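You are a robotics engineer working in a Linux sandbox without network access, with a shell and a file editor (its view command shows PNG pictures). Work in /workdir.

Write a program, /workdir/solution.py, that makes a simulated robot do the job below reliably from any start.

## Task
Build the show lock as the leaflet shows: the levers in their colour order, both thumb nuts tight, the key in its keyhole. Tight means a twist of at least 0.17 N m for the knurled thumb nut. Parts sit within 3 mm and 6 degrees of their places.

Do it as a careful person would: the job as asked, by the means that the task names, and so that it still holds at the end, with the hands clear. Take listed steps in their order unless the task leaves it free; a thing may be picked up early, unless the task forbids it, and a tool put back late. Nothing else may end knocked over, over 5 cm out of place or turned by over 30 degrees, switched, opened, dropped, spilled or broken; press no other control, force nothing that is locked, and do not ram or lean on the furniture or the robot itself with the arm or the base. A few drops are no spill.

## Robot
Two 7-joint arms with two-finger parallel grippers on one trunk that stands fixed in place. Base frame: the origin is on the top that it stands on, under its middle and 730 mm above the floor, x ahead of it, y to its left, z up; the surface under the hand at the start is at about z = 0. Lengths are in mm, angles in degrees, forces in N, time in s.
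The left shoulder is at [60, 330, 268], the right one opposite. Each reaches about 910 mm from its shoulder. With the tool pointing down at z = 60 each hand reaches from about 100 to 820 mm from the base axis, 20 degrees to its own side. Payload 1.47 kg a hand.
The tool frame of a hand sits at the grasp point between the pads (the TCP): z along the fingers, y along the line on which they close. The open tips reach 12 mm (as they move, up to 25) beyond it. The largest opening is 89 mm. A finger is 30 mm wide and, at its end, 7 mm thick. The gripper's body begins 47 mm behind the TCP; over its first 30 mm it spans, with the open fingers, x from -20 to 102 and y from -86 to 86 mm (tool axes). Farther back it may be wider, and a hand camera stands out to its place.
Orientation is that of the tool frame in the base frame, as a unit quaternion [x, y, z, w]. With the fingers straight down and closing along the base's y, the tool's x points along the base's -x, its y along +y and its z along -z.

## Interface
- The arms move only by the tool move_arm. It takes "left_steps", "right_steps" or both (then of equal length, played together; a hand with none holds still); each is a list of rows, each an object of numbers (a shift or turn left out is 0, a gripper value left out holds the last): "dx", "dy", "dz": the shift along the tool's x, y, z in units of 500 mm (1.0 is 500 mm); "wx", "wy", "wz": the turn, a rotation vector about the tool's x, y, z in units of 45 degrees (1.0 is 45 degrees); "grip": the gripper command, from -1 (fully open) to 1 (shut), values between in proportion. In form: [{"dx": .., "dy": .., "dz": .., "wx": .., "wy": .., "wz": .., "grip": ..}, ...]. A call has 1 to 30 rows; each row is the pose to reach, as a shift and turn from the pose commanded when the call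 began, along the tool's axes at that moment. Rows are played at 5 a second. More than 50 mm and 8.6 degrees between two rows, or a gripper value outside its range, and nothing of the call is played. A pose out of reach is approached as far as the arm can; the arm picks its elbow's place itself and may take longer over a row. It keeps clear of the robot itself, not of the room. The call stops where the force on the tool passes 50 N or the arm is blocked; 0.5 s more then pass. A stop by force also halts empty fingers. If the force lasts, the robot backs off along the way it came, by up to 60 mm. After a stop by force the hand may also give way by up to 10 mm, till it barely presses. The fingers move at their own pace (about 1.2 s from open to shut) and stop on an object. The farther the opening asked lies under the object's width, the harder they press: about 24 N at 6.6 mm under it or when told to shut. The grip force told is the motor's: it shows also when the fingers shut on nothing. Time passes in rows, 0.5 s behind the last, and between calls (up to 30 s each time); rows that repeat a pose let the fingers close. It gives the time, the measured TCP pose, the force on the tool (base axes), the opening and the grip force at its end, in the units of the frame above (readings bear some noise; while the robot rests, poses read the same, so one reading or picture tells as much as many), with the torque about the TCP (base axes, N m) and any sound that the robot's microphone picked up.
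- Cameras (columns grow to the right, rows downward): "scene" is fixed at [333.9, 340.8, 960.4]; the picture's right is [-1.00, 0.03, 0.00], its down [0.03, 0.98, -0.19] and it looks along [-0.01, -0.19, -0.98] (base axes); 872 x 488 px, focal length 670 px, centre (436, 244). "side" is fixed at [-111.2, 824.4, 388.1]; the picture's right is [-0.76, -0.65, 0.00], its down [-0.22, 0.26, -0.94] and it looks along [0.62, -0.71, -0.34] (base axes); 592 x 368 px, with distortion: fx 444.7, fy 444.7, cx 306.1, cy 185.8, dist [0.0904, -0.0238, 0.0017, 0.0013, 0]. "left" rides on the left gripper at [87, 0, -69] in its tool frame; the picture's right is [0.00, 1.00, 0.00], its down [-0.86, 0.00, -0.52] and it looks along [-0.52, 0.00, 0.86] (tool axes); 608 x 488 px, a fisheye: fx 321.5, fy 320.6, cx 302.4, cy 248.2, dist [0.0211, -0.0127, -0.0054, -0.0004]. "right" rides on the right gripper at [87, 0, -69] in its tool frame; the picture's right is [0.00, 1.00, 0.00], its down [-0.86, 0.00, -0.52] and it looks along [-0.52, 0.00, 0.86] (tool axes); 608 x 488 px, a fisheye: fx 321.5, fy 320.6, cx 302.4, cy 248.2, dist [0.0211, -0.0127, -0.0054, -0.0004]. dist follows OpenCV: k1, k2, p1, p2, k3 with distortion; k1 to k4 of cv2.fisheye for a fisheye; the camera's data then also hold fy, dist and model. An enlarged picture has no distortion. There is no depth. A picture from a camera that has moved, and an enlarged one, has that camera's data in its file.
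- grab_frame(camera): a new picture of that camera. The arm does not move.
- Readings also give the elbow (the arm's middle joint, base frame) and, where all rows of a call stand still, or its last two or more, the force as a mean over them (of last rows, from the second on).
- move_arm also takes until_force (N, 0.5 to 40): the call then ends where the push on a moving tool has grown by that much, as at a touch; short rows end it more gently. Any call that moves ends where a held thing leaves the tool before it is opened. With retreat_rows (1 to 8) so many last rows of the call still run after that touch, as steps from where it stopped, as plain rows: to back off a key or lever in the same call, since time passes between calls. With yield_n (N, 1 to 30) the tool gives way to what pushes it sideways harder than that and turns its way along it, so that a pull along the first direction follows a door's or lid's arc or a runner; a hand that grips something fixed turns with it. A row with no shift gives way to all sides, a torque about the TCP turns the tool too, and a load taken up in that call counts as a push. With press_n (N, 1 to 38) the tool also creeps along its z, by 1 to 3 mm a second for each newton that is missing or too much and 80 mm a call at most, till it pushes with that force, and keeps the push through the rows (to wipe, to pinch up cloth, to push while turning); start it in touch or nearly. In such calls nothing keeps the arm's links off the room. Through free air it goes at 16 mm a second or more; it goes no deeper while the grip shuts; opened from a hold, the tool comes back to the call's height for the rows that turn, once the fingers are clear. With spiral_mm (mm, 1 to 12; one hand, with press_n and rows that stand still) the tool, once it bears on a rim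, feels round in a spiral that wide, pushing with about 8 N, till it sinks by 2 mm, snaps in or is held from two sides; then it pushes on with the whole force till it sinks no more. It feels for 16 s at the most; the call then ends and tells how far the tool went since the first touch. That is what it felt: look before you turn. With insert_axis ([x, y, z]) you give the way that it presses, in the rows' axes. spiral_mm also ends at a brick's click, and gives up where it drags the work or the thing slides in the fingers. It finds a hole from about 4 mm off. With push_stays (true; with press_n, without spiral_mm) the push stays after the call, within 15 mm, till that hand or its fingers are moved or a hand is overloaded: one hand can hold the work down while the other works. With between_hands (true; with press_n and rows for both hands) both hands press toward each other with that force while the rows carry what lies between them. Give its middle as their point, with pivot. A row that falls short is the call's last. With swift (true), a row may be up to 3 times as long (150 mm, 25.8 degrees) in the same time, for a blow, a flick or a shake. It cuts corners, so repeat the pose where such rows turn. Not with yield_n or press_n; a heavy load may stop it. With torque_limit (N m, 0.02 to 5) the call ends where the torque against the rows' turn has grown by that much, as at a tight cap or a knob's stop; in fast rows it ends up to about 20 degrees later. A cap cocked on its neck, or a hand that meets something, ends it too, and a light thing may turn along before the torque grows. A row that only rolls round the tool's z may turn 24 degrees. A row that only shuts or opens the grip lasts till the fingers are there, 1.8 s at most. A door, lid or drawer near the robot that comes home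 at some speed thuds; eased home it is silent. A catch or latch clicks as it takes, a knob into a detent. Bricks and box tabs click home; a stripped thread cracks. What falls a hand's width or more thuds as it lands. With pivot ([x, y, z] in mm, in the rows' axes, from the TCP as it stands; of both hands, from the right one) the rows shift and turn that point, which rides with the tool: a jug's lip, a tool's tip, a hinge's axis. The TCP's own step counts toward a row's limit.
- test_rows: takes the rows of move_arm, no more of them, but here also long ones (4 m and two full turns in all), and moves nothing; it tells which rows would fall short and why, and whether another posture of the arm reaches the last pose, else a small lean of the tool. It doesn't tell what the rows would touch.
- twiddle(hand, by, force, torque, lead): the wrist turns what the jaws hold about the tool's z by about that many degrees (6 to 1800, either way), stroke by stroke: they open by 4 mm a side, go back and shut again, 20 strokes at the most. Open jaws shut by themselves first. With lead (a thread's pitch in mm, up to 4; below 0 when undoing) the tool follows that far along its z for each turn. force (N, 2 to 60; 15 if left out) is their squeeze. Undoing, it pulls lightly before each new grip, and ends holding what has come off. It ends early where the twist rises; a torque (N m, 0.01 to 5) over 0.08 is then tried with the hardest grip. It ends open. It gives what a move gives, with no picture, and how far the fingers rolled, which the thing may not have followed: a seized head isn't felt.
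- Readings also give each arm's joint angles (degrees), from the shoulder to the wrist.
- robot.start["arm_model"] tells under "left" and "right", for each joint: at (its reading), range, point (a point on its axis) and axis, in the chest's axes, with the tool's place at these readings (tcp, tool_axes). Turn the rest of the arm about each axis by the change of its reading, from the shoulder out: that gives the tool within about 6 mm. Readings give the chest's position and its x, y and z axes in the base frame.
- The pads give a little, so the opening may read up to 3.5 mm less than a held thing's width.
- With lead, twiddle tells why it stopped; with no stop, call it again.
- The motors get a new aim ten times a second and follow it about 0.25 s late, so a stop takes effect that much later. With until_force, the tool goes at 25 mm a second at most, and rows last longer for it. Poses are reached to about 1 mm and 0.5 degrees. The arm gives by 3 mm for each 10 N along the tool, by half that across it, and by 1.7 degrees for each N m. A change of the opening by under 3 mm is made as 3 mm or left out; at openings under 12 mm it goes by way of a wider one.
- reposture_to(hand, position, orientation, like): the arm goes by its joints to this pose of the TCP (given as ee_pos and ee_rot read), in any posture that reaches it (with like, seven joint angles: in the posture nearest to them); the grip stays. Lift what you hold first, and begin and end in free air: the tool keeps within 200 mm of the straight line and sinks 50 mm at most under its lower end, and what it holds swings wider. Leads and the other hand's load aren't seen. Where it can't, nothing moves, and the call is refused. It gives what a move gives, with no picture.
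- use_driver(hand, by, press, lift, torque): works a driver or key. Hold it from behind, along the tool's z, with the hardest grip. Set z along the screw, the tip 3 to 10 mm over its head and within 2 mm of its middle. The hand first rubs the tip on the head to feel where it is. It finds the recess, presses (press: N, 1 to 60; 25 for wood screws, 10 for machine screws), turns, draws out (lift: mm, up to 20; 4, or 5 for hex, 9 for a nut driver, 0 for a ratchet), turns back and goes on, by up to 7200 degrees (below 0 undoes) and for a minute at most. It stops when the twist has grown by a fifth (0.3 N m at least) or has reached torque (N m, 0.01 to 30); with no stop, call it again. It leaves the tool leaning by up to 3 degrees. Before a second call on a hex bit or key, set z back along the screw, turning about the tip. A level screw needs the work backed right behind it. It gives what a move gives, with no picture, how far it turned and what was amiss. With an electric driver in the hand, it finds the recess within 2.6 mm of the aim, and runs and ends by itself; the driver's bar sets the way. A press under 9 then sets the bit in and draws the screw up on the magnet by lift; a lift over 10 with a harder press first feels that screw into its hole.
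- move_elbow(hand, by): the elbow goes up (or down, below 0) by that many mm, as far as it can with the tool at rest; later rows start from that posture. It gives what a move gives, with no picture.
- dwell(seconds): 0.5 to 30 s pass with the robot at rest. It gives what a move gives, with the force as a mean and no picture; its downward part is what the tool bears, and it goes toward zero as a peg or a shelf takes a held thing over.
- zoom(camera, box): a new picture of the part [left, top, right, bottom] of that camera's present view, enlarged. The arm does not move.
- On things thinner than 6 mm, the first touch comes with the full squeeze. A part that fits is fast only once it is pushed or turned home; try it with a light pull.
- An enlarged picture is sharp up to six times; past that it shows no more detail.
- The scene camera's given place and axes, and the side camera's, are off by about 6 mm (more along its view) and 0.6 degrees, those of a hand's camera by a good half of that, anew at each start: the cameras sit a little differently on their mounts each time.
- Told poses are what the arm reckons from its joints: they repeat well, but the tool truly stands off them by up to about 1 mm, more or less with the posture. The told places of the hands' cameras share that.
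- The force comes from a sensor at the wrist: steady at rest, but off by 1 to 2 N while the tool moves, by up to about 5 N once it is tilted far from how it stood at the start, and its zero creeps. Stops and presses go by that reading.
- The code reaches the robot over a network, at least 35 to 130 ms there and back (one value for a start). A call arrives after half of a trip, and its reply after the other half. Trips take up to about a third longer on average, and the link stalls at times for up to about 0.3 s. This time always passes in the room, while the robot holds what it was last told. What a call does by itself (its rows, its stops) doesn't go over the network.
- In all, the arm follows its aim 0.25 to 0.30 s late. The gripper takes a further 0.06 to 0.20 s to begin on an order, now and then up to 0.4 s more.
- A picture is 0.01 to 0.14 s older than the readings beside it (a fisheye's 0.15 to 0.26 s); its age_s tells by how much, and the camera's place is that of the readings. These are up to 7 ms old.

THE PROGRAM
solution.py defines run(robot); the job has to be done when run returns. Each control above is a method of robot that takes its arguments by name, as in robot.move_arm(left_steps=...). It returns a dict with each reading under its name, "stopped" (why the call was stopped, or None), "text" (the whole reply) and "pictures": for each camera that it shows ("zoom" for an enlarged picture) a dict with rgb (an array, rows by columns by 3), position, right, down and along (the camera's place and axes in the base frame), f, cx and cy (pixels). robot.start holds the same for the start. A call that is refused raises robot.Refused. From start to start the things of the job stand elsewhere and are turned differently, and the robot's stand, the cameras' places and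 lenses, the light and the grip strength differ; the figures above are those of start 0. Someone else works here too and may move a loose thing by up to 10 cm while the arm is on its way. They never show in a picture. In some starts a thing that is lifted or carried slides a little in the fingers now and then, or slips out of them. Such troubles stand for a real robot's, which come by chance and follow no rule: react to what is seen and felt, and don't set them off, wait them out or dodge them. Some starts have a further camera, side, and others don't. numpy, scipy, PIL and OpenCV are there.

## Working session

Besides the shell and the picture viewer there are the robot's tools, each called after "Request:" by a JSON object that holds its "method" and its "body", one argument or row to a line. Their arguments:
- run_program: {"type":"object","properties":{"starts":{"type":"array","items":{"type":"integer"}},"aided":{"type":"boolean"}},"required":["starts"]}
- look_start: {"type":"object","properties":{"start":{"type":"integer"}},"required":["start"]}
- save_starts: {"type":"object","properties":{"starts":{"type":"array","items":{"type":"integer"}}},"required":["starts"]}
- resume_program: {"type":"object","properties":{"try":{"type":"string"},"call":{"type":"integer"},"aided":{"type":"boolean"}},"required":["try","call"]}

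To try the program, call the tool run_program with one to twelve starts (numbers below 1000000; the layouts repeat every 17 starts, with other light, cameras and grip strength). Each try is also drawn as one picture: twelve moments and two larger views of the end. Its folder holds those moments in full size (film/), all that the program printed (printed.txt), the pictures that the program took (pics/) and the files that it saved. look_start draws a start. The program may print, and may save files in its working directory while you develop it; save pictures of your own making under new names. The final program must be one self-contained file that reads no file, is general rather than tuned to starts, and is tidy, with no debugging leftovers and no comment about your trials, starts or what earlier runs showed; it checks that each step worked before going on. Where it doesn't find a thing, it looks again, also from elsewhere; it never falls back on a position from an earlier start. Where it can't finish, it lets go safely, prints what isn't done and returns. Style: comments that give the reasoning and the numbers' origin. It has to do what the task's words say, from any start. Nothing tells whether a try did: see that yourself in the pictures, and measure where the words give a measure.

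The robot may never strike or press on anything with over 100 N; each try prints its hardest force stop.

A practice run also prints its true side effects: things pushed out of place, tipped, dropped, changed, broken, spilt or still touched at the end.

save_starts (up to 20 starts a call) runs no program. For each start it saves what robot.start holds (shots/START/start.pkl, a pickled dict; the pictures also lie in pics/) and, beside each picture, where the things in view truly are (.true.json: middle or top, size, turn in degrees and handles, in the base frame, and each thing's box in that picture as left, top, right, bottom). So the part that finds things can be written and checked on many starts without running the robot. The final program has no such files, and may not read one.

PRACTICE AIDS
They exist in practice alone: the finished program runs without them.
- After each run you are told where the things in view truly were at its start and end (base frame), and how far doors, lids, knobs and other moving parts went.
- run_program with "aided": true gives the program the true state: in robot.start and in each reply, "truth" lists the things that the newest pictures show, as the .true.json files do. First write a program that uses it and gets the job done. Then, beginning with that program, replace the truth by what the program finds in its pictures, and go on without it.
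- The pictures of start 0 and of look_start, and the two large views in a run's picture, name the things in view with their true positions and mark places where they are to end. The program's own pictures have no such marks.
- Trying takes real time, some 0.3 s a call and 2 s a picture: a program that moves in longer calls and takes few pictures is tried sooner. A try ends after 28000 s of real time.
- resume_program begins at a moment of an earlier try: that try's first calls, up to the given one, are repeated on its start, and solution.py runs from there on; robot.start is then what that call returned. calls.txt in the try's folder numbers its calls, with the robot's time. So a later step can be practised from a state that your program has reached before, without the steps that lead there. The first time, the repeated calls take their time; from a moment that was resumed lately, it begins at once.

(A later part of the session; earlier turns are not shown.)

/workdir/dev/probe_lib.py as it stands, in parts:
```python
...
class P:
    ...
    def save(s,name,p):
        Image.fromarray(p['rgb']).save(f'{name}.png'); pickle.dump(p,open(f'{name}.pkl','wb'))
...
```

Request:
{"method": "run_program", "body": {
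  "starts": [135,136,138,139,140,141,142,143,144,145,146,147]
}}

```text
start 135: the program ran to its end; ended at 1271 s after 664 calls; force stops 0; side effects: none; picture: runs/030_start135/film.png
truly, at the start (base frame, mm): show lock case middle [347.0, 174.0, 31.0], turned -91.0 degrees; lock bolt middle [221.0, 137.0, 10.0], turned 108.0 degrees; red lock lever middle [467.0, 273.0, 20.0], turned 0.0 degrees; blue lock lever middle [467.0, 169.0, 20.0], turned 0.0 degrees; gold lock lever middle [468.0, 65.0, 20.0], turned 0.0 degrees; green lock lever middle [467.0, 221.0, 20.0], turned 0.0 degrees; purple lock lever middle [467.0, 117.0, 20.0], turned 0.0 degrees; pivot collar middle [192.0, 30.0, 21.0], turned -65.0 degrees; latch bar middle [280.0, 390.0, 10.0], turned -133.0 degrees; handle follower middle [291.0, -22.0, 16.0], turned 21.0 degrees; keyway sleeve middle [119.0, 49.0, 12.0], turned 33.0 degrees; clear lock cover middle [420.0, -43.0, 26.0], turned 129.0 degrees; show lock key middle [474.0, 363.0, 45.0], turned -109.0 degrees; knurled thumb nut middle [559.0, 375.0, 7.0], turned 145.0 degrees; knurled thumb nut middle [302.0, 318.0, 7.0], turned 103.0 degrees; key block middle [472.0, 364.0, 15.0], turned -109.0 degrees
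truly, at the end (base frame, mm): show lock case middle [347.0, 174.0, 31.0], turned -91.0 degrees; lock bolt middle [349.0, 152.0, 33.0], turned -90.0 degrees; red lock lever middle [349.0, 176.0, 28.0], turned -90.0 degrees; blue lock lever middle [349.0, 176.0, 30.0], turned -91.0 degrees; gold lock lever middle [349.0, 175.0, 34.0], turned -90.0 degrees; green lock lever middle [349.0, 175.0, 37.0], turned -90.0 degrees; purple lock lever middle [350.0, 176.0, 40.0], turned -89.0 degrees; pivot collar middle [350.0, 196.0, 44.0], turned -35.0 degrees; latch bar middle [380.0, 149.0, 33.0], turned -91.0 degrees; handle follower middle [374.0, 219.0, 39.0], turned 89.0 degrees; keyway sleeve middle [320.0, 173.0, 35.0], turned -91.0 degrees; clear lock cover middle [347.0, 174.0, 59.0], turned -91.0 degrees; show lock key middle [319.0, 173.0, 62.0], turned -91.0 degrees; knurled thumb nut middle [366.0, 124.0, 58.0], turned -162.0 degrees; knurled thumb nut middle [316.0, 225.0, 58.0], turned 56.0 degrees; uncut steel key middle [474.0, -492.0, 19.0], turned -90.0 degrees
Another attempt is needed: the left arm has fallen short of its goal.
The lock is built.

start 136: the program ran to its end; ended at 1449 s after 880 calls; force stops 0; side effects: none; picture: runs/030_start136/film.png
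truly, at the start (base frame, mm): show lock case middle [297.0, 143.0, 31.0], turned 17.0 degrees; lock bolt middle [237.0, 355.0, 10.0], turned 2.0 degrees; red lock lever middle [473.0, 252.0, 20.0], turned 1.0 degrees; blue lock lever middle [475.0, 148.0, 20.0], turned 1.0 degrees; gold lock lever middle [477.0, 44.0, 20.0], turned 1.0 degrees; green lock lever middle [474.0, 200.0, 20.0], turned 1.0 degrees; purple lock lever middle [476.0, 96.0, 20.0], turned 1.0 degrees; pivot collar middle [249.0, -11.0, 21.0], turned -89.0 degrees; latch bar middle [203.0, 405.0, 10.0], turned -4.0 degrees; handle follower middle [272.0, 264.0, 16.0], turned 77.0 degrees; keyway sleeve middle [98.0, 82.0, 12.0], turned -179.0 degrees; clear lock cover middle [335.0, -48.0, 30.0], turned 93.0 degrees; show lock key middle [423.0, 353.0, 45.0], turned -74.0 degrees; knurled thumb nut middle [293.0, 410.0, 7.0], turned 116.0 degrees; knurled thumb nut middle [195.0, 269.0, 7.0], turned -70.0 degrees; show lock leaflet middle [640.0, 151.0, 133.0], turned -88.0 degrees
truly, at the end (base frame, mm): show lock case middle [297.0, 143.0, 31.0], turned 17.0 degrees; lock bolt middle [317.0, 152.0, 33.0], turned 17.0 degrees; red lock lever middle [500.0, 277.0, 10.0], turned 21.0 degrees; blue lock lever middle [483.0, 194.0, 20.0], turned 2.0 degrees; gold lock lever middle [488.0, 90.0, 20.0], turned 2.0 degrees; green lock lever middle [480.0, 246.0, 20.0], turned 3.0 degrees; purple lock lever middle [486.0, 142.0, 20.0], turned 3.0 degrees; pivot collar middle [249.0, -11.0, 21.0], turned -89.0 degrees; latch bar middle [312.0, 182.0, 33.0], turned 16.0 degrees; handle follower middle [247.0, 155.0, 39.0], turned 18.0 degrees; keyway sleeve middle [307.0, 118.0, 35.0], turned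 15.0 degrees; clear lock cover middle [335.0, -48.0, 30.0], turned 93.0 degrees; show lock key middle [423.0, 353.0, 45.0], turned -74.0 degrees; knurled thumb nut middle [293.0, 410.0, 7.0], turned 116.0 degrees; knurled thumb nut middle [195.0, 269.0, 7.0], turned -70.0 degrees; uncut steel key middle [474.0, -492.0, 19.0], turned -90.0 degrees
Another attempt is needed: the part has slipped out of the fingers.
Another attempt is needed: the fingers do not hold the red lever as they should.
Another attempt is needed: no arm can get at the red lever.
Another attempt is needed: no arm can get at the red lever.
Another attempt is needed: the left arm has fallen short of its goal.
Another attempt is needed: the left arm has fallen short of its goal.
Another attempt is needed: the left arm has fallen short of its goal.
Another attempt is needed: the left arm has fallen short of its goal.
Another attempt is needed: the left arm has fallen short of its goal.
Another attempt is needed: the fingers met something above the red lever.
Another attempt is needed: the left arm has fallen short of its goal.
Giving up: the left arm has fallen short of its goal. Not done: red lever, blue lever, gold lever, green lever, purple lever, collar, cover, nut, nut, key.

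start 138: the program ran to its end; ended at 1294 s after 639 calls; force stops 0; side effects: none; picture: runs/030_start138/film.png
truly, at the start (base frame, mm): show lock case middle [327.0, 168.0, 31.0], turned -92.0 degrees; lock bolt middle [281.0, 313.0, 10.0], turned -19.0 degrees; red lock lever middle [472.0, 271.0, 20.0], turned 0.0 degrees; blue lock lever middle [473.0, 167.0, 20.0], turned 0.0 degrees; gold lock lever middle [473.0, 64.0, 20.0], turned -2.0 degrees; green lock lever middle [472.0, 219.0, 20.0], turned 0.0 degrees; purple lock lever middle [473.0, 115.0, 20.0], turned 0.0 degrees; pivot collar middle [269.0, 35.0, 21.0], turned -58.0 degrees; latch bar middle [172.0, 409.0, 10.0], turned 41.0 degrees; handle follower middle [146.0, 153.0, 16.0], turned 40.0 degrees; keyway sleeve middle [223.0, 138.0, 12.0], turned -17.0 degrees; clear lock cover middle [432.0, -19.0, 25.0], turned -71.0 degrees; show lock key middle [485.0, 350.0, 45.0], turned -88.0 degrees; knurled thumb nut middle [460.0, 432.0, 7.0], turned 80.0 degrees; knurled thumb nut middle [356.0, 401.0, 7.0], turned 48.0 degrees; show lock leaflet middle [634.0, 186.0, 133.0], turned -90.0 degrees
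truly, at the end (base frame, mm): show lock case middle [327.0, 168.0, 31.0], turned -93.0 degrees; lock bolt middle [329.0, 146.0, 33.0], turned -93.0 degrees; red lock lever middle [330.0, 169.0, 28.0], turned -92.0 degrees; blue lock lever middle [330.0, 169.0, 30.0], turned -92.0 degrees; gold lock lever middle [329.0, 169.0, 34.0], turned -92.0 degrees; green lock lever middle [329.0, 169.0, 37.0], turned -92.0 degrees; purple lock lever middle [329.0, 169.0, 40.0], turned -92.0 degrees; pivot collar middle [330.0, 190.0, 44.0], turned -31.0 degrees; latch bar middle [360.0, 141.0, 33.0], turned -94.0 degrees; handle follower middle [355.0, 211.0, 39.0], turned 87.0 degrees; keyway sleeve middle [301.0, 166.0, 35.0], turned -92.0 degrees; clear lock cover middle [327.0, 167.0, 59.0], turned -93.0 degrees; show lock key middle [300.0, 166.0, 62.0], turned -93.0 degrees; knurled thumb nut middle [345.0, 117.0, 58.0], turned 12.0 degrees; knurled thumb nut middle [298.0, 219.0, 58.0], turned -20.0 degrees; uncut steel key middle [474.0, -492.0, 19.0], turned -90.0 degrees
The lock is built.

start 139: the program ran to its end; ended at 1290 s after 629 calls; force stops 0; side effects: none; picture: runs/030_start139/film.png
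truly, at the start (base frame, mm): show lock case middle [220.0, 153.0, 31.0], turned -7.0 degrees; lock bolt middle [212.0, 304.0, 10.0], turned -3.0 degrees; red lock lever middle [478.0, 265.0, 20.0], turned 0.0 degrees; blue lock lever middle [478.0, 161.0, 20.0], turned 0.0 degrees; gold lock lever middle [478.0, 57.0, 20.0], turned 0.0 degrees; green lock lever middle [478.0, 213.0, 20.0], turned 0.0 degrees; purple lock lever middle [478.0, 109.0, 20.0], turned 0.0 degrees; pivot collar middle [250.0, 21.0, 21.0], turned -88.0 degrees; latch bar middle [328.0, 395.0, 10.0], turned 69.0 degrees; handle follower middle [236.0, -110.0, 16.0], turned -118.0 degrees; keyway sleeve middle [209.0, 48.0, 12.0], turned 95.0 degrees; clear lock cover middle [358.0, -59.0, 30.0], turned -88.0 degrees; show lock key middle [480.0, 363.0, 45.0], turned -109.0 degrees; knurled thumb nut middle [386.0, 426.0, 7.0], turned -146.0 degrees; knurled thumb nut middle [381.0, 178.0, 7.0], turned 17.0 degrees; key block middle [477.0, 364.0, 15.0], turned -109.0 degrees
truly, at the end (base frame, mm): show lock case middle [220.0, 153.0, 31.0], turned -8.0 degrees; lock bolt middle [241.0, 152.0, 33.0], turned -8.0 degrees; red lock lever middle [219.0, 155.0, 28.0], turned -8.0 degrees; blue lock lever middle [219.0, 155.0, 30.0], turned -8.0 degrees; gold lock lever middle [219.0, 155.0, 34.0], turned -8.0 degrees; green lock lever middle [218.0, 155.0, 37.0], turned -8.0 degrees; purple lock lever middle [219.0, 156.0, 40.0], turned -7.0 degrees; pivot collar middle [198.0, 158.0, 44.0], turned -80.0 degrees; latch bar middle [249.0, 183.0, 33.0], turned -9.0 degrees; handle follower middle [179.0, 185.0, 39.0], turned -8.0 degrees; keyway sleeve middle [218.0, 126.0, 35.0],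 turned -7.0 degrees; clear lock cover middle [219.0, 153.0, 59.0], turned -8.0 degrees; show lock key middle [218.0, 126.0, 62.0], turned -8.0 degrees; knurled thumb nut middle [166.0, 128.0, 58.0], turned 115.0 degrees; knurled thumb nut middle [272.0, 166.0, 58.0], turned -10.0 degrees; uncut steel key middle [474.0, -492.0, 19.0], turned -90.0 degrees
The lock is built.

start 140: the program ran to its end; ended at 1522 s after 803 calls; force stops 0; side effects: none; picture: runs/030_start140/film.png
truly, at the start (base frame, mm): show lock case middle [267.0, 154.0, 31.0], turned 82.0 degrees; lock bolt middle [215.0, 333.0, 10.0], turned -178.0 degrees; red lock lever middle [478.0, 265.0, 20.0], turned 0.0 degrees; blue lock lever middle [478.0, 161.0, 20.0], turned 0.0 degrees; gold lock lever middle [478.0, 57.0, 20.0], turned 0.0 degrees; green lock lever middle [478.0, 213.0, 20.0], turned 0.0 degrees; purple lock lever middle [478.0, 109.0, 20.0], turned 0.0 degrees; pivot collar middle [387.0, 119.0, 21.0], turned -106.0 degrees; latch bar middle [121.0, 102.0, 10.0], turned 90.0 degrees; handle follower middle [263.0, -57.0, 16.0], turned -8.0 degrees; keyway sleeve middle [442.0, -86.0, 12.0], turned -19.0 degrees; clear lock cover middle [343.0, -61.0, 30.0], turned -94.0 degrees; show lock key middle [420.0, 390.0, 45.0], turned -81.0 degrees; knurled thumb nut middle [332.0, 307.0, 7.0], turned -117.0 degrees; knurled thumb nut middle [291.0, 412.0, 7.0], turned 154.0 degrees; key block middle [417.0, 390.0, 15.0], turned -81.0 degrees
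truly, at the end (base frame, mm): show lock case middle [266.0, 154.0, 31.0], turned 82.0 degrees; lock bolt middle [267.0, 176.0, 33.0], turned 82.0 degrees; red lock lever middle [264.0, 153.0, 28.0], turned 83.0 degrees; blue lock lever middle [264.0, 153.0, 31.0], turned 82.0 degrees; gold lock lever middle [263.0, 153.0, 34.0], turned 83.0 degrees; green lock lever middle [264.0, 153.0, 37.0], turned 83.0 degrees; purple lock lever middle [264.0, 153.0, 40.0], turned 83.0 degrees; pivot collar middle [261.0, 132.0, 44.0], turned -105.0 degrees; latch bar middle [237.0, 184.0, 33.0], turned 82.0 degrees; handle follower middle [235.0, 113.0, 39.0], turned 82.0 degrees; keyway sleeve middle [294.0, 152.0, 35.0], turned 83.0 degrees; clear lock cover middle [267.0, 154.0, 59.0], turned 82.0 degrees; show lock key middle [294.0, 152.0, 62.0], turned 82.0 degrees; knurled thumb nut middle [254.0, 206.0, 58.0], turned -178.0 degrees; knurled thumb nut middle [291.0, 100.0, 58.0], turned 110.0 degrees; uncut steel key middle [474.0, -492.0, 19.0], turned -90.0 degrees
Another attempt is needed: the part has slipped out of the fingers.
Another attempt is needed: the part has slipped out of the fingers.
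Another attempt is needed: the part has slipped out of the fingers.
The lock is built.

start 141: the program ran to its end; ended at 1501 s after 791 calls; force stops 0; side effects: none; picture: runs/030_start141/film.png
truly, at the start (base frame, mm): show lock case middle [314.0, 161.0, 31.0], turned -90.0 degrees; lock bolt middle [293.0, 308.0, 10.0], turned 10.0 degrees; red lock lever middle [478.0, 265.0, 20.0], turned 0.0 degrees; blue lock lever middle [478.0, 161.0, 20.0], turned 0.0 degrees; gold lock lever middle [478.0, 57.0, 20.0], turned 0.0 degrees; green lock lever middle [478.0, 213.0, 20.0], turned 0.0 degrees; purple lock lever middle [478.0, 109.0, 20.0], turned 0.0 degrees; pivot collar middle [188.0, 67.0, 21.0], turned -127.0 degrees; latch bar middle [205.0, 372.0, 10.0], turned 165.0 degrees; handle follower middle [193.0, -45.0, 16.0], turned 33.0 degrees; keyway sleeve middle [408.0, 59.0, 12.0], turned -165.0 degrees; clear lock cover middle [473.0, -46.0, 12.0], turned -102.0 degrees; show lock key middle [363.0, 421.0, 45.0], turned -114.0 degrees; knurled thumb nut middle [506.0, 363.0, 7.0], turned 64.0 degrees; knurled thumb nut middle [191.0, 275.0, 7.0], turned -107.0 degrees; show lock leaflet middle [643.0, 161.0, 133.0], turned -90.0 degrees
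truly, at the end (base frame, mm): show lock case middle [313.0, 161.0, 31.0], turned -90.0 degrees; lock bolt middle [315.0, 140.0, 33.0], turned -90.0 degrees; red lock lever middle [316.0, 162.0, 28.0], turned -90.0 degrees; blue lock lever middle [316.0, 162.0, 30.0], turned -90.0 degrees; gold lock lever middle [316.0, 162.0, 34.0], turned -90.0 degrees; green lock lever middle [315.0, 162.0, 37.0], turned -90.0 degrees; purple lock lever middle [315.0, 162.0, 40.0], turned -90.0 degrees; pivot collar middle [316.0, 182.0, 44.0], turned -96.0 degrees; latch bar middle [347.0, 136.0, 33.0], turned -91.0 degrees; handle follower middle [340.0, 205.0, 39.0], turned 90.0 degrees; keyway sleeve middle [287.0, 158.0, 35.0], turned -88.0 degrees; clear lock cover middle [314.0, 160.0, 59.0], turned -90.0 degrees; show lock key middle [286.0, 158.0, 62.0], turned -90.0 degrees; knurled thumb nut middle [282.0, 211.0, 58.0], turned -16.0 degrees; knurled thumb nut middle [333.0, 111.0, 58.0], turned -178.0 degrees; uncut steel key middle [474.0, -492.0, 19.0], turned -90.0 degrees
Another attempt is needed: the fingers do not hold the latch bar as they should.
Another attempt is needed: the part has slipped out of the fingers.
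Another attempt is needed: the fingers do not hold the red lever as they should.
The lock is built.

start 142: the program ran to its end; ended at 1212 s after 624 calls; force stops 0; side effects: none; picture: runs/030_start142/film.png
truly, at the start (base frame, mm): show lock case middle [318.0, 158.0, 31.0], turned -93.0 degrees; lock bolt middle [172.0, 254.0, 10.0], turned 13.0 degrees; red lock lever middle [478.0, 265.0, 20.0], turned 0.0 degrees; blue lock lever middle [478.0, 161.0, 20.0], turned 0.0 degrees; gold lock lever middle [478.0, 57.0, 20.0], turned 0.0 degrees; green lock lever middle [478.0, 213.0, 20.0], turned 0.0 degrees; purple lock lever middle [478.0, 109.0, 20.0], turned 0.0 degrees; pivot collar middle [173.0, 117.0, 21.0], turned -117.0 degrees; latch bar middle [199.0, 317.0, 10.0], turned -12.0 degrees; handle follower middle [135.0, 64.0, 16.0], turned 31.0 degrees; keyway sleeve middle [243.0, 35.0, 12.0], turned -38.0 degrees; clear lock cover middle [426.0, -65.0, 25.0], turned -168.0 degrees; show lock key middle [472.0, 392.0, 45.0], turned -86.0 degrees; knurled thumb nut middle [352.0, 340.0, 7.0], turned -103.0 degrees; knurled thumb nut middle [413.0, 359.0, 7.0], turned -90.0 degrees; key block middle [469.0, 392.0, 15.0], turned -86.0 degrees
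truly, at the end (base frame, mm): show lock case middle [317.0, 157.0, 31.0], turned -93.0 degrees; lock bolt middle [318.0, 137.0, 33.0], turned -93.0 degrees; red lock lever middle [319.0, 159.0, 28.0], turned -92.0 degrees; blue lock lever middle [319.0, 159.0, 30.0], turned -93.0 degrees; gold lock lever middle [319.0, 159.0, 34.0], turned -92.0 degrees; green lock lever middle [319.0, 159.0, 37.0], turned -93.0 degrees; purple lock lever middle [319.0, 159.0, 40.0], turned -93.0 degrees; pivot collar middle [320.0, 179.0, 44.0], turned -92.0 degrees; latch bar middle [349.0, 130.0, 33.0], turned -94.0 degrees; handle follower middle [345.0, 201.0, 39.0], turned 87.0 degrees; keyway sleeve middle [290.0, 156.0, 35.0], turned -93.0 degrees; clear lock cover middle [317.0, 157.0, 59.0], turned -93.0 degrees; show lock key middle [290.0, 156.0, 62.0], turned -93.0 degrees; knurled thumb nut middle [334.0, 107.0, 58.0], turned -159.0 degrees; knurled thumb nut middle [287.0, 209.0, 58.0], turned -146.0 degrees; uncut steel key middle [474.0, -492.0, 19.0], turned -90.0 degrees
The lock is built.

start 143: the program ran to its end; ended at 1520 s after 792 calls; force stops 0; side effects: none; picture: runs/030_start143/film.png
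truly, at the start (base frame, mm): show lock case middle [173.0, 157.0, 31.0], turned 99.0 degrees; lock bolt middle [208.0, 308.0, 10.0], turned 8.0 degrees; red lock lever middle [489.0, 260.0, 20.0], turned -1.0 degrees; blue lock lever middle [487.0, 156.0, 20.0], turned -1.0 degrees; gold lock lever middle [485.0, 52.0, 20.0], turned -1.0 degrees; green lock lever middle [488.0, 208.0, 20.0], turned -1.0 degrees; purple lock lever middle [486.0, 104.0, 20.0], turned -1.0 degrees; pivot collar middle [263.0, -2.0, 21.0], turned -101.0 degrees; latch bar middle [203.0, 416.0, 10.0], turned -53.0 degrees; handle follower middle [403.0, 297.0, 16.0], turned 124.0 degrees; keyway sleeve middle [206.0, -72.0, 12.0], turned 57.0 degrees; clear lock cover middle [379.0, 37.0, 27.0], turned 94.0 degrees; show lock key middle [436.0, 388.0, 45.0], turned -115.0 degrees; knurled thumb nut middle [411.0, 149.0, 7.0], turned 134.0 degrees; knurled thumb nut middle [369.0, 390.0, 7.0], turned -81.0 degrees; lever rack middle [489.0, 156.0, 9.0], turned -91.0 degrees
truly, at the end (base frame, mm): show lock case middle [191.0, 125.0, 31.0], turned 100.0 degrees; lock bolt middle [186.0, 146.0, 33.0], turned 100.0 degrees; red lock lever middle [189.0, 124.0, 28.0], turned 100.0 degrees; blue lock lever middle [190.0, 124.0, 30.0], turned 100.0 degrees; gold lock lever middle [190.0, 124.0, 34.0], turned 100.0 degrees; green lock lever middle [190.0, 124.0, 37.0], turned 100.0 degrees; purple lock lever middle [190.0, 124.0, 40.0], turned 99.0 degrees; pivot collar middle [193.0, 103.0, 44.0], turned -101.0 degrees; latch bar middle [155.0, 144.0, 33.0], turned 99.0 degrees; handle follower middle [174.0, 76.0, 39.0], turned 101.0 degrees; keyway sleeve middle [218.0, 132.0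, 35.0], turned 100.0 degrees; clear lock cover middle [192.0, 125.0, 59.0], turned 100.0 degrees; show lock key middle [218.0, 132.0, 62.0], turned 100.0 degrees; knurled thumb nut middle [164.0, 171.0, 58.0], turned -157.0 degrees; knurled thumb nut middle [232.0, 82.0, 58.0], turned -179.0 degrees; uncut steel key middle [474.0, -492.0, 19.0], turned -90.0 degrees
Another attempt is needed: the fingers do not hold the bolt as they should.
Another attempt is needed: the part has slipped out of the fingers.
The lock is built.

start 144: the program ran to its end; ended at 1507 s after 790 calls; force stops 0; side effects: none; picture: runs/030_start144/film.png
truly, at the start (base frame, mm): show lock case middle [276.0, 131.0, 31.0], turned -90.0 degrees; lock bolt middle [233.0, 252.0, 10.0], turned -1.0 degrees; red lock lever middle [428.0, 215.0, 20.0], turned 0.0 degrees; blue lock lever middle [428.0, 111.0, 20.0], turned 0.0 degrees; gold lock lever middle [428.0, 7.0, 20.0], turned 0.0 degrees; green lock lever middle [428.0, 163.0, 20.0], turned 0.0 degrees; purple lock lever middle [428.0, 59.0, 20.0], turned 0.0 degrees; pivot collar middle [265.0, 2.0, 21.0], turned -93.0 degrees; latch bar middle [276.0, 338.0, 10.0], turned -53.0 degrees; handle follower middle [143.0, 2.0, 16.0], turned -38.0 degrees; keyway sleeve middle [128.0, 118.0, 12.0], turned 14.0 degrees; clear lock cover middle [197.0, -130.0, 21.0], turned 3.0 degrees; show lock key middle [378.0, 307.0, 45.0], turned -71.0 degrees; knurled thumb nut middle [533.0, 332.0, 7.0], turned 58.0 degrees; knurled thumb nut middle [125.0, 261.0, 7.0], turned 74.0 degrees; show lock leaflet middle [596.0, 72.0, 133.0], turned -88.0 degrees
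truly, at the end (base frame, mm): show lock case middle [276.0, 131.0, 31.0], turned -90.0 degrees; lock bolt middle [278.0, 110.0, 33.0], turned -90.0 degrees; red lock lever middle [278.0, 133.0, 28.0], turned -90.0 degrees; blue lock lever middle [278.0, 132.0, 30.0], turned -90.0 degrees; gold lock lever middle [277.0, 133.0, 34.0], turned -91.0 degrees; green lock lever middle [277.0, 132.0, 37.0], turned -91.0 degrees; purple lock lever middle [278.0, 133.0, 40.0], turned -91.0 degrees; pivot collar middle [278.0, 153.0, 44.0], turned -82.0 degrees; latch bar middle [309.0, 107.0, 33.0], turned -91.0 degrees; handle follower middle [301.0, 176.0, 39.0], turned -90.0 degrees; keyway sleeve middle [249.0, 129.0, 35.0], turned -87.0 degrees; clear lock cover middle [275.0, 131.0, 59.0], turned -90.0 degrees; show lock key middle [249.0, 129.0, 62.0], turned -90.0 degrees; knurled thumb nut middle [295.0, 81.0, 58.0], turned -91.0 degrees; knurled thumb nut middle [244.0, 181.0, 58.0], turned -75.0 degrees; carriage leaflet middle [593.0, -439.0, 133.0], turned -90.0 degrees
Another attempt is needed: the key is not to be seen in its place.
Another attempt is needed: the key is not to be seen in its place.
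Another attempt is needed: the key is not to be seen in its place.
Another attempt is needed: the key is not to be seen in its place.
The lock is built.

start 145: the program ran to its end; ended at 1546 s after 809 calls; force stops 0; side effects: none; picture: runs/030_start145/film.png
truly, at the start (base frame, mm): show lock case middle [285.0, 137.0, 31.0], turned -90.0 degrees; lock bolt middle [91.0, 189.0, 10.0], turned 39.0 degrees; red lock lever middle [431.0, 173.0, 20.0], turned 1.0 degrees; blue lock lever middle [433.0, 69.0, 20.0], turned 1.0 degrees; gold lock lever middle [434.0, -35.0, 20.0], turned 1.0 degrees; green lock lever middle [432.0, 121.0, 20.0], turned 1.0 degrees; purple lock lever middle [433.0, 17.0, 20.0], turned 1.0 degrees; pivot collar middle [110.0, 47.0, 21.0], turned -122.0 degrees; latch bar middle [160.0, 300.0, 10.0], turned -115.0 degrees; handle follower middle [162.0, 96.0, 16.0], turned 61.0 degrees; keyway sleeve middle [419.0, -185.0, 12.0], turned -173.0 degrees; clear lock cover middle [284.0, -97.0, 27.0], turned -80.0 degrees; show lock key middle [307.0, 340.0, 45.0], turned -52.0 degrees; knurled thumb nut middle [423.0, 272.0, 7.0], turned 28.0 degrees; knurled thumb nut middle [223.0, 262.0, 7.0], turned -143.0 degrees; show lock leaflet middle [601.0, 124.0, 133.0], turned -91.0 degrees
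truly, at the end (base frame, mm): show lock case middle [284.0, 137.0, 31.0], turned -90.0 degrees; lock bolt middle [286.0, 116.0, 33.0], turned -90.0 degrees; red lock lever middle [287.0, 139.0, 28.0], turned -90.0 degrees; blue lock lever middle [286.0, 139.0, 30.0], turned -90.0 degrees; gold lock lever middle [286.0, 138.0, 34.0], turned -90.0 degrees; green lock lever middle [287.0, 139.0, 37.0], turned -90.0 degrees; purple lock lever middle [287.0, 139.0, 40.0], turned -90.0 degrees; pivot collar middle [286.0, 160.0, 44.0], turned -114.0 degrees; latch bar middle [318.0, 113.0, 33.0], turned -91.0 degrees; handle follower middle [310.0, 183.0, 39.0], turned -90.0 degrees; keyway sleeve middle [258.0, 135.0, 35.0], turned -91.0 degrees; clear lock cover middle [285.0, 137.0, 59.0], turned -90.0 degrees; show lock key middle [258.0, 136.0, 62.0], turned -90.0 degrees; knurled thumb nut middle [304.0, 87.0, 58.0], turned -16.0 degrees; knurled thumb nut middle [252.0, 187.0, 58.0], turned -150.0 degrees; carriage leaflet middle [593.0, -439.0, 133.0], turned -90.0 degrees
Another attempt is needed: the fingers do not hold the latch bar as they should.
Another attempt is needed: the part has slipped out of the fingers.
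Another attempt is needed: the part has slipped out of the fingers.
The lock is built.

start 146: the program ran to its end; ended at 1263 s after 658 calls; force stops 0; side effects: none; picture: runs/030_start146/film.png
truly, at the start (base frame, mm): show lock case middle [216.0, 118.0, 31.0], turned 93.0 degrees; lock bolt middle [339.0, 202.0, 10.0], turned -102.0 degrees; red lock lever middle [428.0, 215.0, 20.0], turned 0.0 degrees; blue lock lever middle [428.0, 111.0, 20.0], turned 0.0 degrees; gold lock lever middle [428.0, 7.0, 20.0], turned 0.0 degrees; green lock lever middle [428.0, 163.0, 20.0], turned 0.0 degrees; purple lock lever middle [428.0, 59.0, 20.0], turned 0.0 degrees; pivot collar middle [224.0, -57.0, 21.0], turned -70.0 degrees; latch bar middle [418.0, 379.0, 10.0], turned 137.0 degrees; handle follower middle [390.0, -171.0, 16.0], turned 139.0 degrees; keyway sleeve middle [186.0, -132.0, 12.0], turned 76.0 degrees; clear lock cover middle [344.0, -57.0, 30.0], turned -28.0 degrees; show lock key middle [427.0, 285.0, 45.0], turned -89.0 degrees; knurled thumb nut middle [282.0, 323.0, 7.0], turned 35.0 degrees; knurled thumb nut middle [202.0, 289.0, 7.0], turned -109.0 degrees; show lock leaflet middle [597.0, 99.0, 133.0], turned -91.0 degrees
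truly, at the end (base frame, mm): show lock case middle [216.0, 117.0, 31.0], turned 93.0 degrees; lock bolt middle [213.0, 138.0, 33.0], turned 93.0 degrees; red lock lever middle [214.0, 116.0, 28.0], turned 93.0 degrees; blue lock lever middle [214.0, 116.0, 30.0], turned 93.0 degrees; gold lock lever middle [214.0, 116.0, 34.0], turned 93.0 degrees; green lock lever middle [214.0, 116.0, 37.0], turned 92.0 degrees; purple lock lever middle [214.0, 116.0, 40.0], turned 92.0 degrees; pivot collar middle [215.0, 96.0, 44.0], turned -57.0 degrees; latch bar middle [181.0, 141.0, 33.0], turned 92.0 degrees; handle follower middle [192.0, 71.0, 39.0], turned -87.0 degrees; keyway sleeve middle [243.0, 121.0, 35.0], turned 93.0 degrees; clear lock cover middle [216.0, 118.0, 59.0], turned 93.0 degrees; show lock key middle [244.0, 120.0, 62.0], turned 92.0 degrees; knurled thumb nut middle [194.0, 167.0, 58.0], turned 32.0 degrees; knurled thumb nut middle [250.0, 69.0, 58.0], turned -153.0 degrees; carriage leaflet middle [593.0, -439.0, 133.0], turned -90.0 degrees
The lock is built.

start 147: the program ran to its end; ended at 5085 s after 1359 calls; force stops 0; side effects: ll latch on the floor; picture: runs/030_start147/film.png
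truly, at the start (base frame, mm): show lock case middle [355.0, 130.0, 31.0], turned 90.0 degrees; lock bolt middle [203.0, -6.0, 10.0], turned 99.0 degrees; red lock lever middle [478.0, 215.0, 20.0], turned 0.0 degrees; blue lock lever middle [478.0, 111.0, 20.0], turned 0.0 degrees; gold lock lever middle [478.0, 7.0, 20.0], turned 0.0 degrees; green lock lever middle [478.0, 163.0, 20.0], turned 0.0 degrees; purple lock lever middle [478.0, 59.0, 20.0], turned 0.0 degrees; pivot collar middle [139.0, 90.0, 21.0], turned -122.0 degrees; latch bar middle [293.0, 307.0, 10.0], turned 69.0 degrees; handle follower middle [265.0, -165.0, 16.0], turned 115.0 degrees; keyway sleeve middle [274.0, -42.0, 12.0], turned -8.0 degrees; clear lock cover middle [413.0, -75.0, 30.0], turned 50.0 degrees; show lock key middle [437.0, 320.0, 45.0], turned -119.0 degrees; knurled thumb nut middle [194.0, 110.0, 7.0], turned -60.0 degrees; knurled thumb nut middle [362.0, 257.0, 7.0], turned -20.0 degrees; key block middle [435.0, 321.0, 15.0], turned -119.0 degrees
truly, at the end (base frame, mm): show lock case middle [355.0, 130.0, 31.0], turned 90.0 degrees; lock bolt middle [203.0, -6.0, 10.0], turned 99.0 degrees; red lock lever middle [478.0, 215.0, 20.0], turned 0.0 degrees; blue lock lever middle [478.0, 111.0, 20.0], turned 0.0 degrees; gold lock lever middle [478.0, 7.0, 20.0], turned 0.0 degrees; green lock lever middle [478.0, 163.0, 20.0], turned 0.0 degrees; purple lock lever middle [478.0, 59.0, 20.0], turned 0.0 degrees; pivot collar middle [139.0, 90.0, 21.0], turned -122.0 degrees; latch bar middle [536.0, 1659.0, -723.0], turned 12.0 degrees; handle follower middle [265.0, -165.0, 16.0], turned 115.0 degrees; keyway sleeve middle [274.0, -42.0, 12.0], turned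 -8.0 degrees; clear lock cover middle [413.0, -75.0, 30.0], turned 50.0 degrees; show lock key middle [437.0, 320.0, 45.0], turned -119.0 degrees; knurled thumb nut middle [194.0, 110.0, 7.0], turned -60.0 degrees; knurled thumb nut middle [362.0, 257.0, 7.0], turned -20.0 degrees; brass pattern key middle [474.0, -478.0, 19.0], turned -90.0 degrees
Another attempt is needed: the part has slipped out of the fingers.
Another attempt is needed: the part has slipped out of the fingers.
Another attempt is needed: the part has slipped out of the fingers.
Another attempt is needed: the part has slipped out of the fingers.
Another attempt is needed: the part has slipped out of the fingers.
Another attempt is needed: the latch bar is nowhere to be seen.
Another attempt is needed: the latch bar is nowhere to be seen.
Another attempt is needed: the latch bar is nowhere to be seen.
Another attempt is needed: the latch bar is nowhere to be seen.
Another attempt is needed: the latch bar is nowhere to be seen.
Another attempt is needed: the latch bar is nowhere to be seen.
Giving up: the latch bar is nowhere to be seen. Not done: latch bar, bolt, sleeve, follower, red lever, blue lever, gold lever, green lever, purple lever, collar, cover, nut, nut, key.
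```

```bash
cd /workdir; ls runs/030_start147 | head -20; ls runs/030_start147/pics | wc -l; head -5 runs/030_start147/calls.txt | cut -c1-300; grep -n "left the tool" runs/030_start147/calls.txt | cut -c1-300
```

```text
calls.txt
film
film.png
pics
printed.txt
solution.py
976
1 0.2 s test_rows
2 6.0 s move_arm
3 7.6 s reposture_to
4 7.7 s test_rows
5 14.3 s move_arm
```

View /workdir/runs/030_start147/film.png

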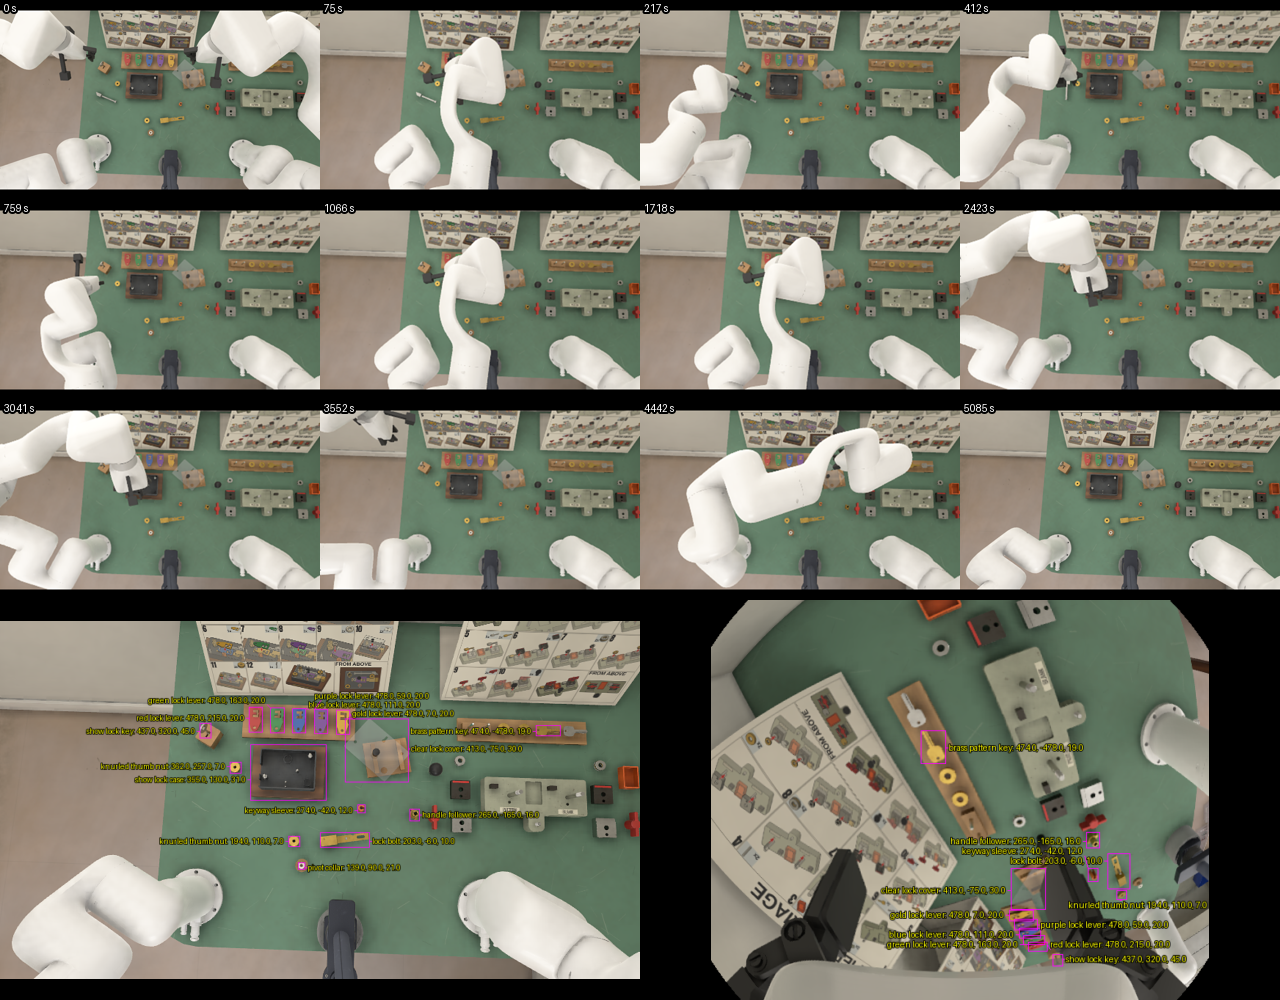

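```bash
cd /workdir && sed -n 60,330p runs/030_start147/calls.txt | grep -v test_rows | awk '{printf "%s:%s:%s ", $1,$2,substr($4,1,4)}' | fold -w 220; echo; ls runs/030_start147/pics | grep png | head -150 | tr '\n' ' '; ls runs/030_start147/film; cat dev/om.py
```

```text
60:99.5:grab 61:100.0:zoom 62:100.6:zoom 63:100.7:zoom 64:100.8:zoom 65:101.0:zoom 66:105.9:zoom 68:109.5:move 69:110.6:dwel 70:110.7:grab 71:111.5:zoom 73:115.0:move 74:116.1:dwel 75:116.1:grab 76:116.5:zoom 77:117.3:zo
om 78:117.6:zoom 79:118.3:zoom 80:118.9:zoom 81:119.6:zoom 82:120.3:zoom 83:120.6:zoom 85:124.8:move 86:125.9:dwel 87:125.9:grab 88:126.4:zoom 89:126.7:zoom 90:126.9:zoom 92:135.3:move 93:136.4:dwel 94:136.4:grab 95:136.
8:zoom 96:137.6:zoom 98:144.6:move 99:147.0:move 100:151.4:repo 102:158.1:move 103:159.7:move 104:160.8:dwel 105:160.8:zoom 107:165.7:move 108:166.8:dwel 109:166.9:zoom 111:172.3:move 112:173.4:dwel 113:173.5:zoom 115:17
8.2:move 116:179.3:dwel 117:179.4:zoom 119:184.3:move 120:185.4:dwel 121:185.5:zoom 123:193.3:move 124:195.5:move 125:197.2:repo 127:198.7:move 128:202.1:repo 132:204.3:move 133:211.0:move 134:213.2:move 135:214.3:dwel 1
36:214.3:zoom 138:216.5:move 139:219.1:move 140:220.6:move 141:221.8:move 142:223.4:move 143:223.5:zoom 144:226.8:move 145:228.4:dwel 146:229.8:move 147:231.6:move 149:234.9:move 150:236.0:dwel 151:236.1:grab 152:236.3:z
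oom 153:238.5:zoom 154:240.8:zoom 156:249.5:move 157:250.6:dwel 158:250.7:zoom 159:252.3:grab 160:252.4:zoom 164:255.2:move 165:261.8:move 166:266.4:move 167:267.5:dwel 168:267.6:zoom 170:269.8:move 171:272.4:move 172:27
3.8:move 173:275.2:move 174:275.3:zoom 175:278.9:move 176:280.5:dwel 177:281.7:move 178:283.5:move 180:286.4:move 181:287.5:dwel 182:287.6:grab 184:291.2:move 185:292.3:dwel 186:292.4:grab 187:292.6:zoom 188:295.0:zoom 1
89:297.4:zoom 190:300.0:zoom 192:306.9:move 193:308.0:dwel 194:308.1:zoom 195:309.7:grab 196:309.8:zoom 198:313.4:move 199:315.6:repo 203:317.6:move 204:321.0:move 205:322.1:dwel 206:322.1:zoom 208:324.3:move 209:326.9:m
ove 210:328.4:move 211:330.0:move 212:330.1:zoom 213:333.3:move 215:337.1:move 216:339.4:move 217:342.5:move 218:343.7:move 219:346.7:move 223:349.1:move 224:354.7:move 225:355.8:dwel 226:355.9:zoom 228:358.1:move 229:36
0.7:move 230:362.1:move 231:363.8:move 232:363.8:zoom 233:366.1:move 234:367.7:dwel 235:368.9:move 236:372.1:move 238:375.9:move 239:376.9:dwel 240:377.0:grab 241:377.2:zoom 242:379.4:zoom 243:381.9:zoom 245:389.4:move 2
46:390.5:dwel 247:390.5:grab 248:390.7:zoom 249:393.1:zoom 251:399.4:move 252:400.5:dwel 253:400.6:zoom 254:402.1:grab 255:402.2:zoom 259:404.9:move 260:411.6:move 261:417.0:move 262:418.1:dwel 263:418.1:zoom 265:420.3:m
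ove 266:422.9:move 267:424.4:move 268:425.6:move 269:427.2:move 270:427.3:zoom 271:429.4:move 272:431.0:dwel 273:432.2:move 274:435.6:move 276:438.9:move 277:440.0:dwel 278:440.1:grab 279:440.5:zoom 280:442.7:zoom 282:44
8.9:move 283:450.0:dwel 284:450.1:grab 285:450.5:zoom 286:452.8:zoom 287:455.2:zoom 289:461.7:move 290:462.7:dwel 291:462.8:zoom 292:464.5:grab 293:464.6:zoom 297:467.1:move 298:471.9:move 299:473.0:dwel 300:473.1:zoom 3
02:475.3:move 303:477.9:move 304:479.3:move 305:480.6:move 306:482.2:move 307:482.2:zoom 308:485.0:move 309:486.6:dwel 310:487.8:move 311:489.7:move 313:492.8:move 314:493.9:dwel 315:493.9:grab 316:494.1:zoom 317:496.3:z
oom 318:498.6:zoom 320:505.3:move 321:506.4:dwel 322:506.4:grab 323:506.8:zoom 324:508.9:zoom 325:511.3:zoom 327:545.8:move 328:546.9:dwel 329:547.0:zoom 330:548.6:grab 
000_left.png 000_right.png 000_scene.png 000_side.png 015_left.png 016_zoom.png 021_zoom.png 026_zoom.png 031_zoom.png 036_zoom.png 041_zoom.png 048_left.png 049_zoom.png 050_zoom.png 051_zoom.png 052_zoom.png 053_zoom.png 054_zoom.png 055_zoom.png 056_zoom.png 057_zoom.png 058_zoom.png 059_zoom.png 061_zoom.png 063_zoom.png 065_zoom.png 066_zoom.png 067_zoom.png 076_left.png 077_zoom.png 078_zoom.png 079_zoom.png 080_zoom.png 081_zoom.png 082_zoom.png 087_left.png 088_zoom.png 093_left.png 094_zoom.png 095_zoom.png 096_zoom.png 098_zoom.png 099_zoom.png 1003_left.png 1004_zoom.png 100_zoom.png 1011_left.png 1012_zoom.png 1013_zoom.png 1017_left.png 1018_zoom.png 1019_zoom.png 101_zoom.png 1020_zoom.png 1025_left.png 1026_zoom.png 1027_zoom.png 1029_zoom.png 102_zoom.png 1034_left.png 1038_left.png 1039_zoom.png 1040_zoom.png 1044_left.png 1045_zoom.png 1046_zoom.png 1050_left.png 1051_zoom.png 1052_zoom.png 1056_left.png 1057_zoom.png 1058_zoom.png 1067_left.png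 1068_zoom.png 1076_left.png 1077_zoom.png 1078_zoom.png 107_left.png 1085_left.png 1086_zoom.png 108_zoom.png 1091_left.png 1092_zoom.png 109_zoom.png 1101_left.png 1102_zoom.png 1103_zoom.png 1104_zoom.png 110_zoom.png 1111_left.png 1112_zoom.png 1118_left.png 1119_zoom.png 1120_zoom.png 1127_left.png 1128_zoom.png 1129_zoom.png 1134_left.png 1141_left.png 1142_zoom.png 1143_zoom.png 1144_zoom.png 1149_left.png 1150_zoom.png 1151_zoom.png 1152_zoom.png 1153_zoom.png 1157_zoom.png 115_left.png 1161_zoom.png 1165_zoom.png 1169_left.png 116_zoom.png 1170_zoom.png 1171_zoom.png 1172_zoom.png 1177_left.png 117_zoom.png 1181_left.png 1182_zoom.png 1183_zoom.png 1187_left.png 1188_zoom.png 1192_left.png 1193_zoom.png 1197_left.png 1198_zoom.png 1199_zoom.png 1208_left.png 1209_zoom.png 1217_left.png 1218_zoom.png 1225_left.png 1226_zoom.png 1227_zoom.png 1232_left.png 1233_zoom.png 1241_left.png 1242_zoom.png 1243_zoom.png 1244_zoom.png 1252_left.png 1253_zoom.png 1254_zoom.png 1260_left.png 1261_zoom.png 1262_zoom.png 1269_left.png 1270_zoom.png 1271_zoom.png 00_0s.png
01_75s.png
02_217s.png
03_412s.png
04_759s.png
05_1066s.png
06_1718s.png
07_2423s.png
08_3041s.png
09_3552s.png
10_4442s.png
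11_5085s.png
# usage: om.py RUN size cols call1 call2 ... -> /tmp/k.png (overlays by call number)
import sys,glob; from PIL import Image
run,size,cols=sys.argv[1],int(sys.argv[2]),int(sys.argv[3])
fs=[sorted(glob.glob(f'/workdir/runs/{run}/o{int(c):04d}_*.jpg'))[-1] for c in sys.argv[4:]]
W=Image.new('RGB',(size*cols,size*((len(fs)+cols-1)//cols)))
for i,f in enumerate(fs):
    im=Image.open(f); im=im.resize((size,int(size*im.height/im.width)),Image.LANCZOS); W.paste(im,(size*(i%cols),size*(i//cols)))
W.save('/tmp/k.png')
```

View /workdir/runs/030_start136/film.png

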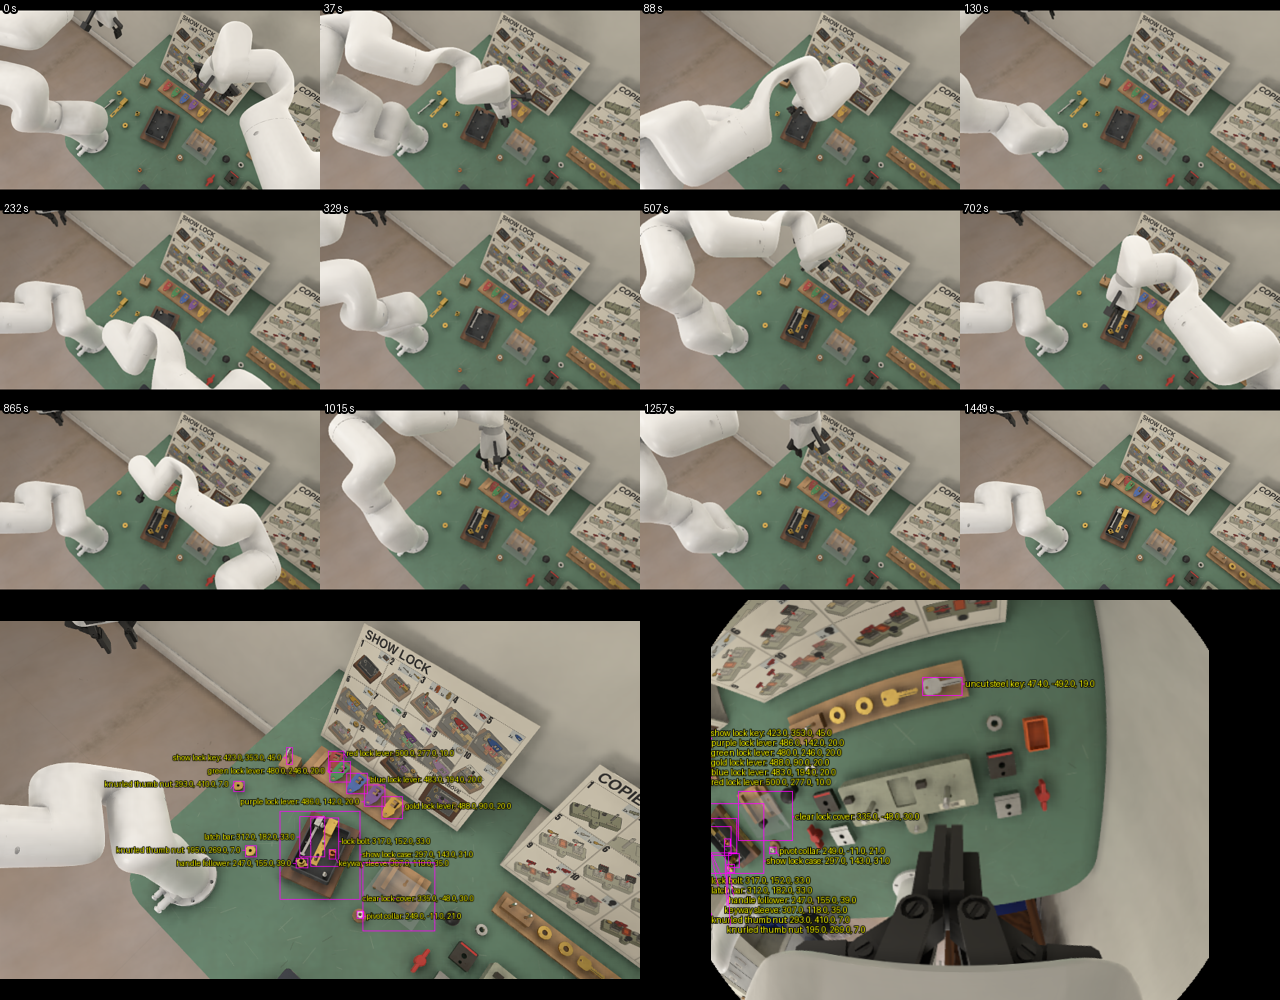

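```bash
cd /workdir && cat runs/030_start147/pics/016_zoom.json | cut -c1-600; cat > dev/pm.py <<'EOF'
# usage: pm.py RUN size cols call1 call2 ... -> /tmp/k.png (the program's own pictures, by call number)
import sys,glob,os; from PIL import Image,ImageDraw
run,size,cols=sys.argv[1],int(sys.argv[2]),int(sys.argv[3])
d=f'/workdir/runs/{run}'
calls=[l.split() for l in open(d+'/calls.txt')]; calls=[c for c in calls if c[3] in('zoom','grab_frame')]
pics=sorted((f for f in glob.glob(d+'/pics/*.png') if not os.path.basename(f).startswith('000_')),key=lambda f:int(os.path.basename(f).split('_')[0]))
m={int(c[0]):(p,c[1]) for c,p in zip(calls,pics)}
want=[]
for a in sys.argv[4:]:
    if '-' in a: lo,hi=map(int,a.split('-')); want+=[c for c in m if lo<=c<=hi]
    else: want.append(int(a))
W=Image.new('RGB',(size*cols,size*((len(want)+cols-1)//cols)))
for i,c in enumerate(want):
    im=Image.open(m[c][0]).convert('RGB'); im=im.resize((size,int(size*im.height/im.width)),Image.LANCZOS)
    ImageDraw.Draw(im).text((3,3),f'c{c} {m[c][1]}s {os.path.basename(m[c][0])[:-4]}',fill=(255,255,0)); W.paste(im,(size*(i%cols),size*(i//cols)))
W.save('/tmp/k.png'); print(len(calls),len(pics))
EOF
python3 dev/pm.py 030_start147 256 6 136 143 158 168 174 194 206 212 226 232 253 263 270 291 300 307 315 322 329 330; sed -n 330,400p runs/030_start147/calls.txt | grep -v test_rows | awk '{printf "%s:%s:%s ", $1,$2,substr($4,1,4)}' | fold -w 220
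```

```text
{"position": [296.1, 202.0, 379.4], "right": [0.9743, 0.2252, 0.0026], "down": [0.2246, -0.9724, 0.0621], "along": [0.0166, -0.0599, -0.9981], "f": 611.9, "cx": 200.2, "cy": 150.4, "age_s": 0.22}
484 484
330:548.6:grab 333:551.0:move 334:555.4:move 335:556.5:dwel 336:556.5:zoom 338:558.7:move 339:561.8:move 340:564.4:move 341:567.5:move 343:570.6:move 344:571.6:dwel 345:571.7:grab 346:571.9:zoom 347:574.0:zoom 348:576.5:
zoom 350:581.5:move 351:582.6:dwel 352:582.7:zoom 354:587.0:move 355:588.1:dwel 356:588.2:zoom 358:594.7:move 359:595.8:dwel 360:595.9:zoom 362:601.7:move 363:602.8:dwel 364:602.8:grab 365:603.0:zoom 366:605.2:zoom 367:6
07.6:zoom 369:614.2:move 370:615.3:dwel 371:615.4:zoom 372:617.2:grab 376:620.3:move 377:626.0:move 378:627.0:dwel 379:627.1:zoom 381:629.3:move 382:631.9:move 383:633.4:move 384:635.0:move 385:635.0:zoom 386:638.3:move 
388:645.4:move 389:649.6:move 390:651.6:move 391:654.6:move 392:656.5:move 393:659.3:move 395:665.8:move 396:667.9:repo 400:669.3:move 
```

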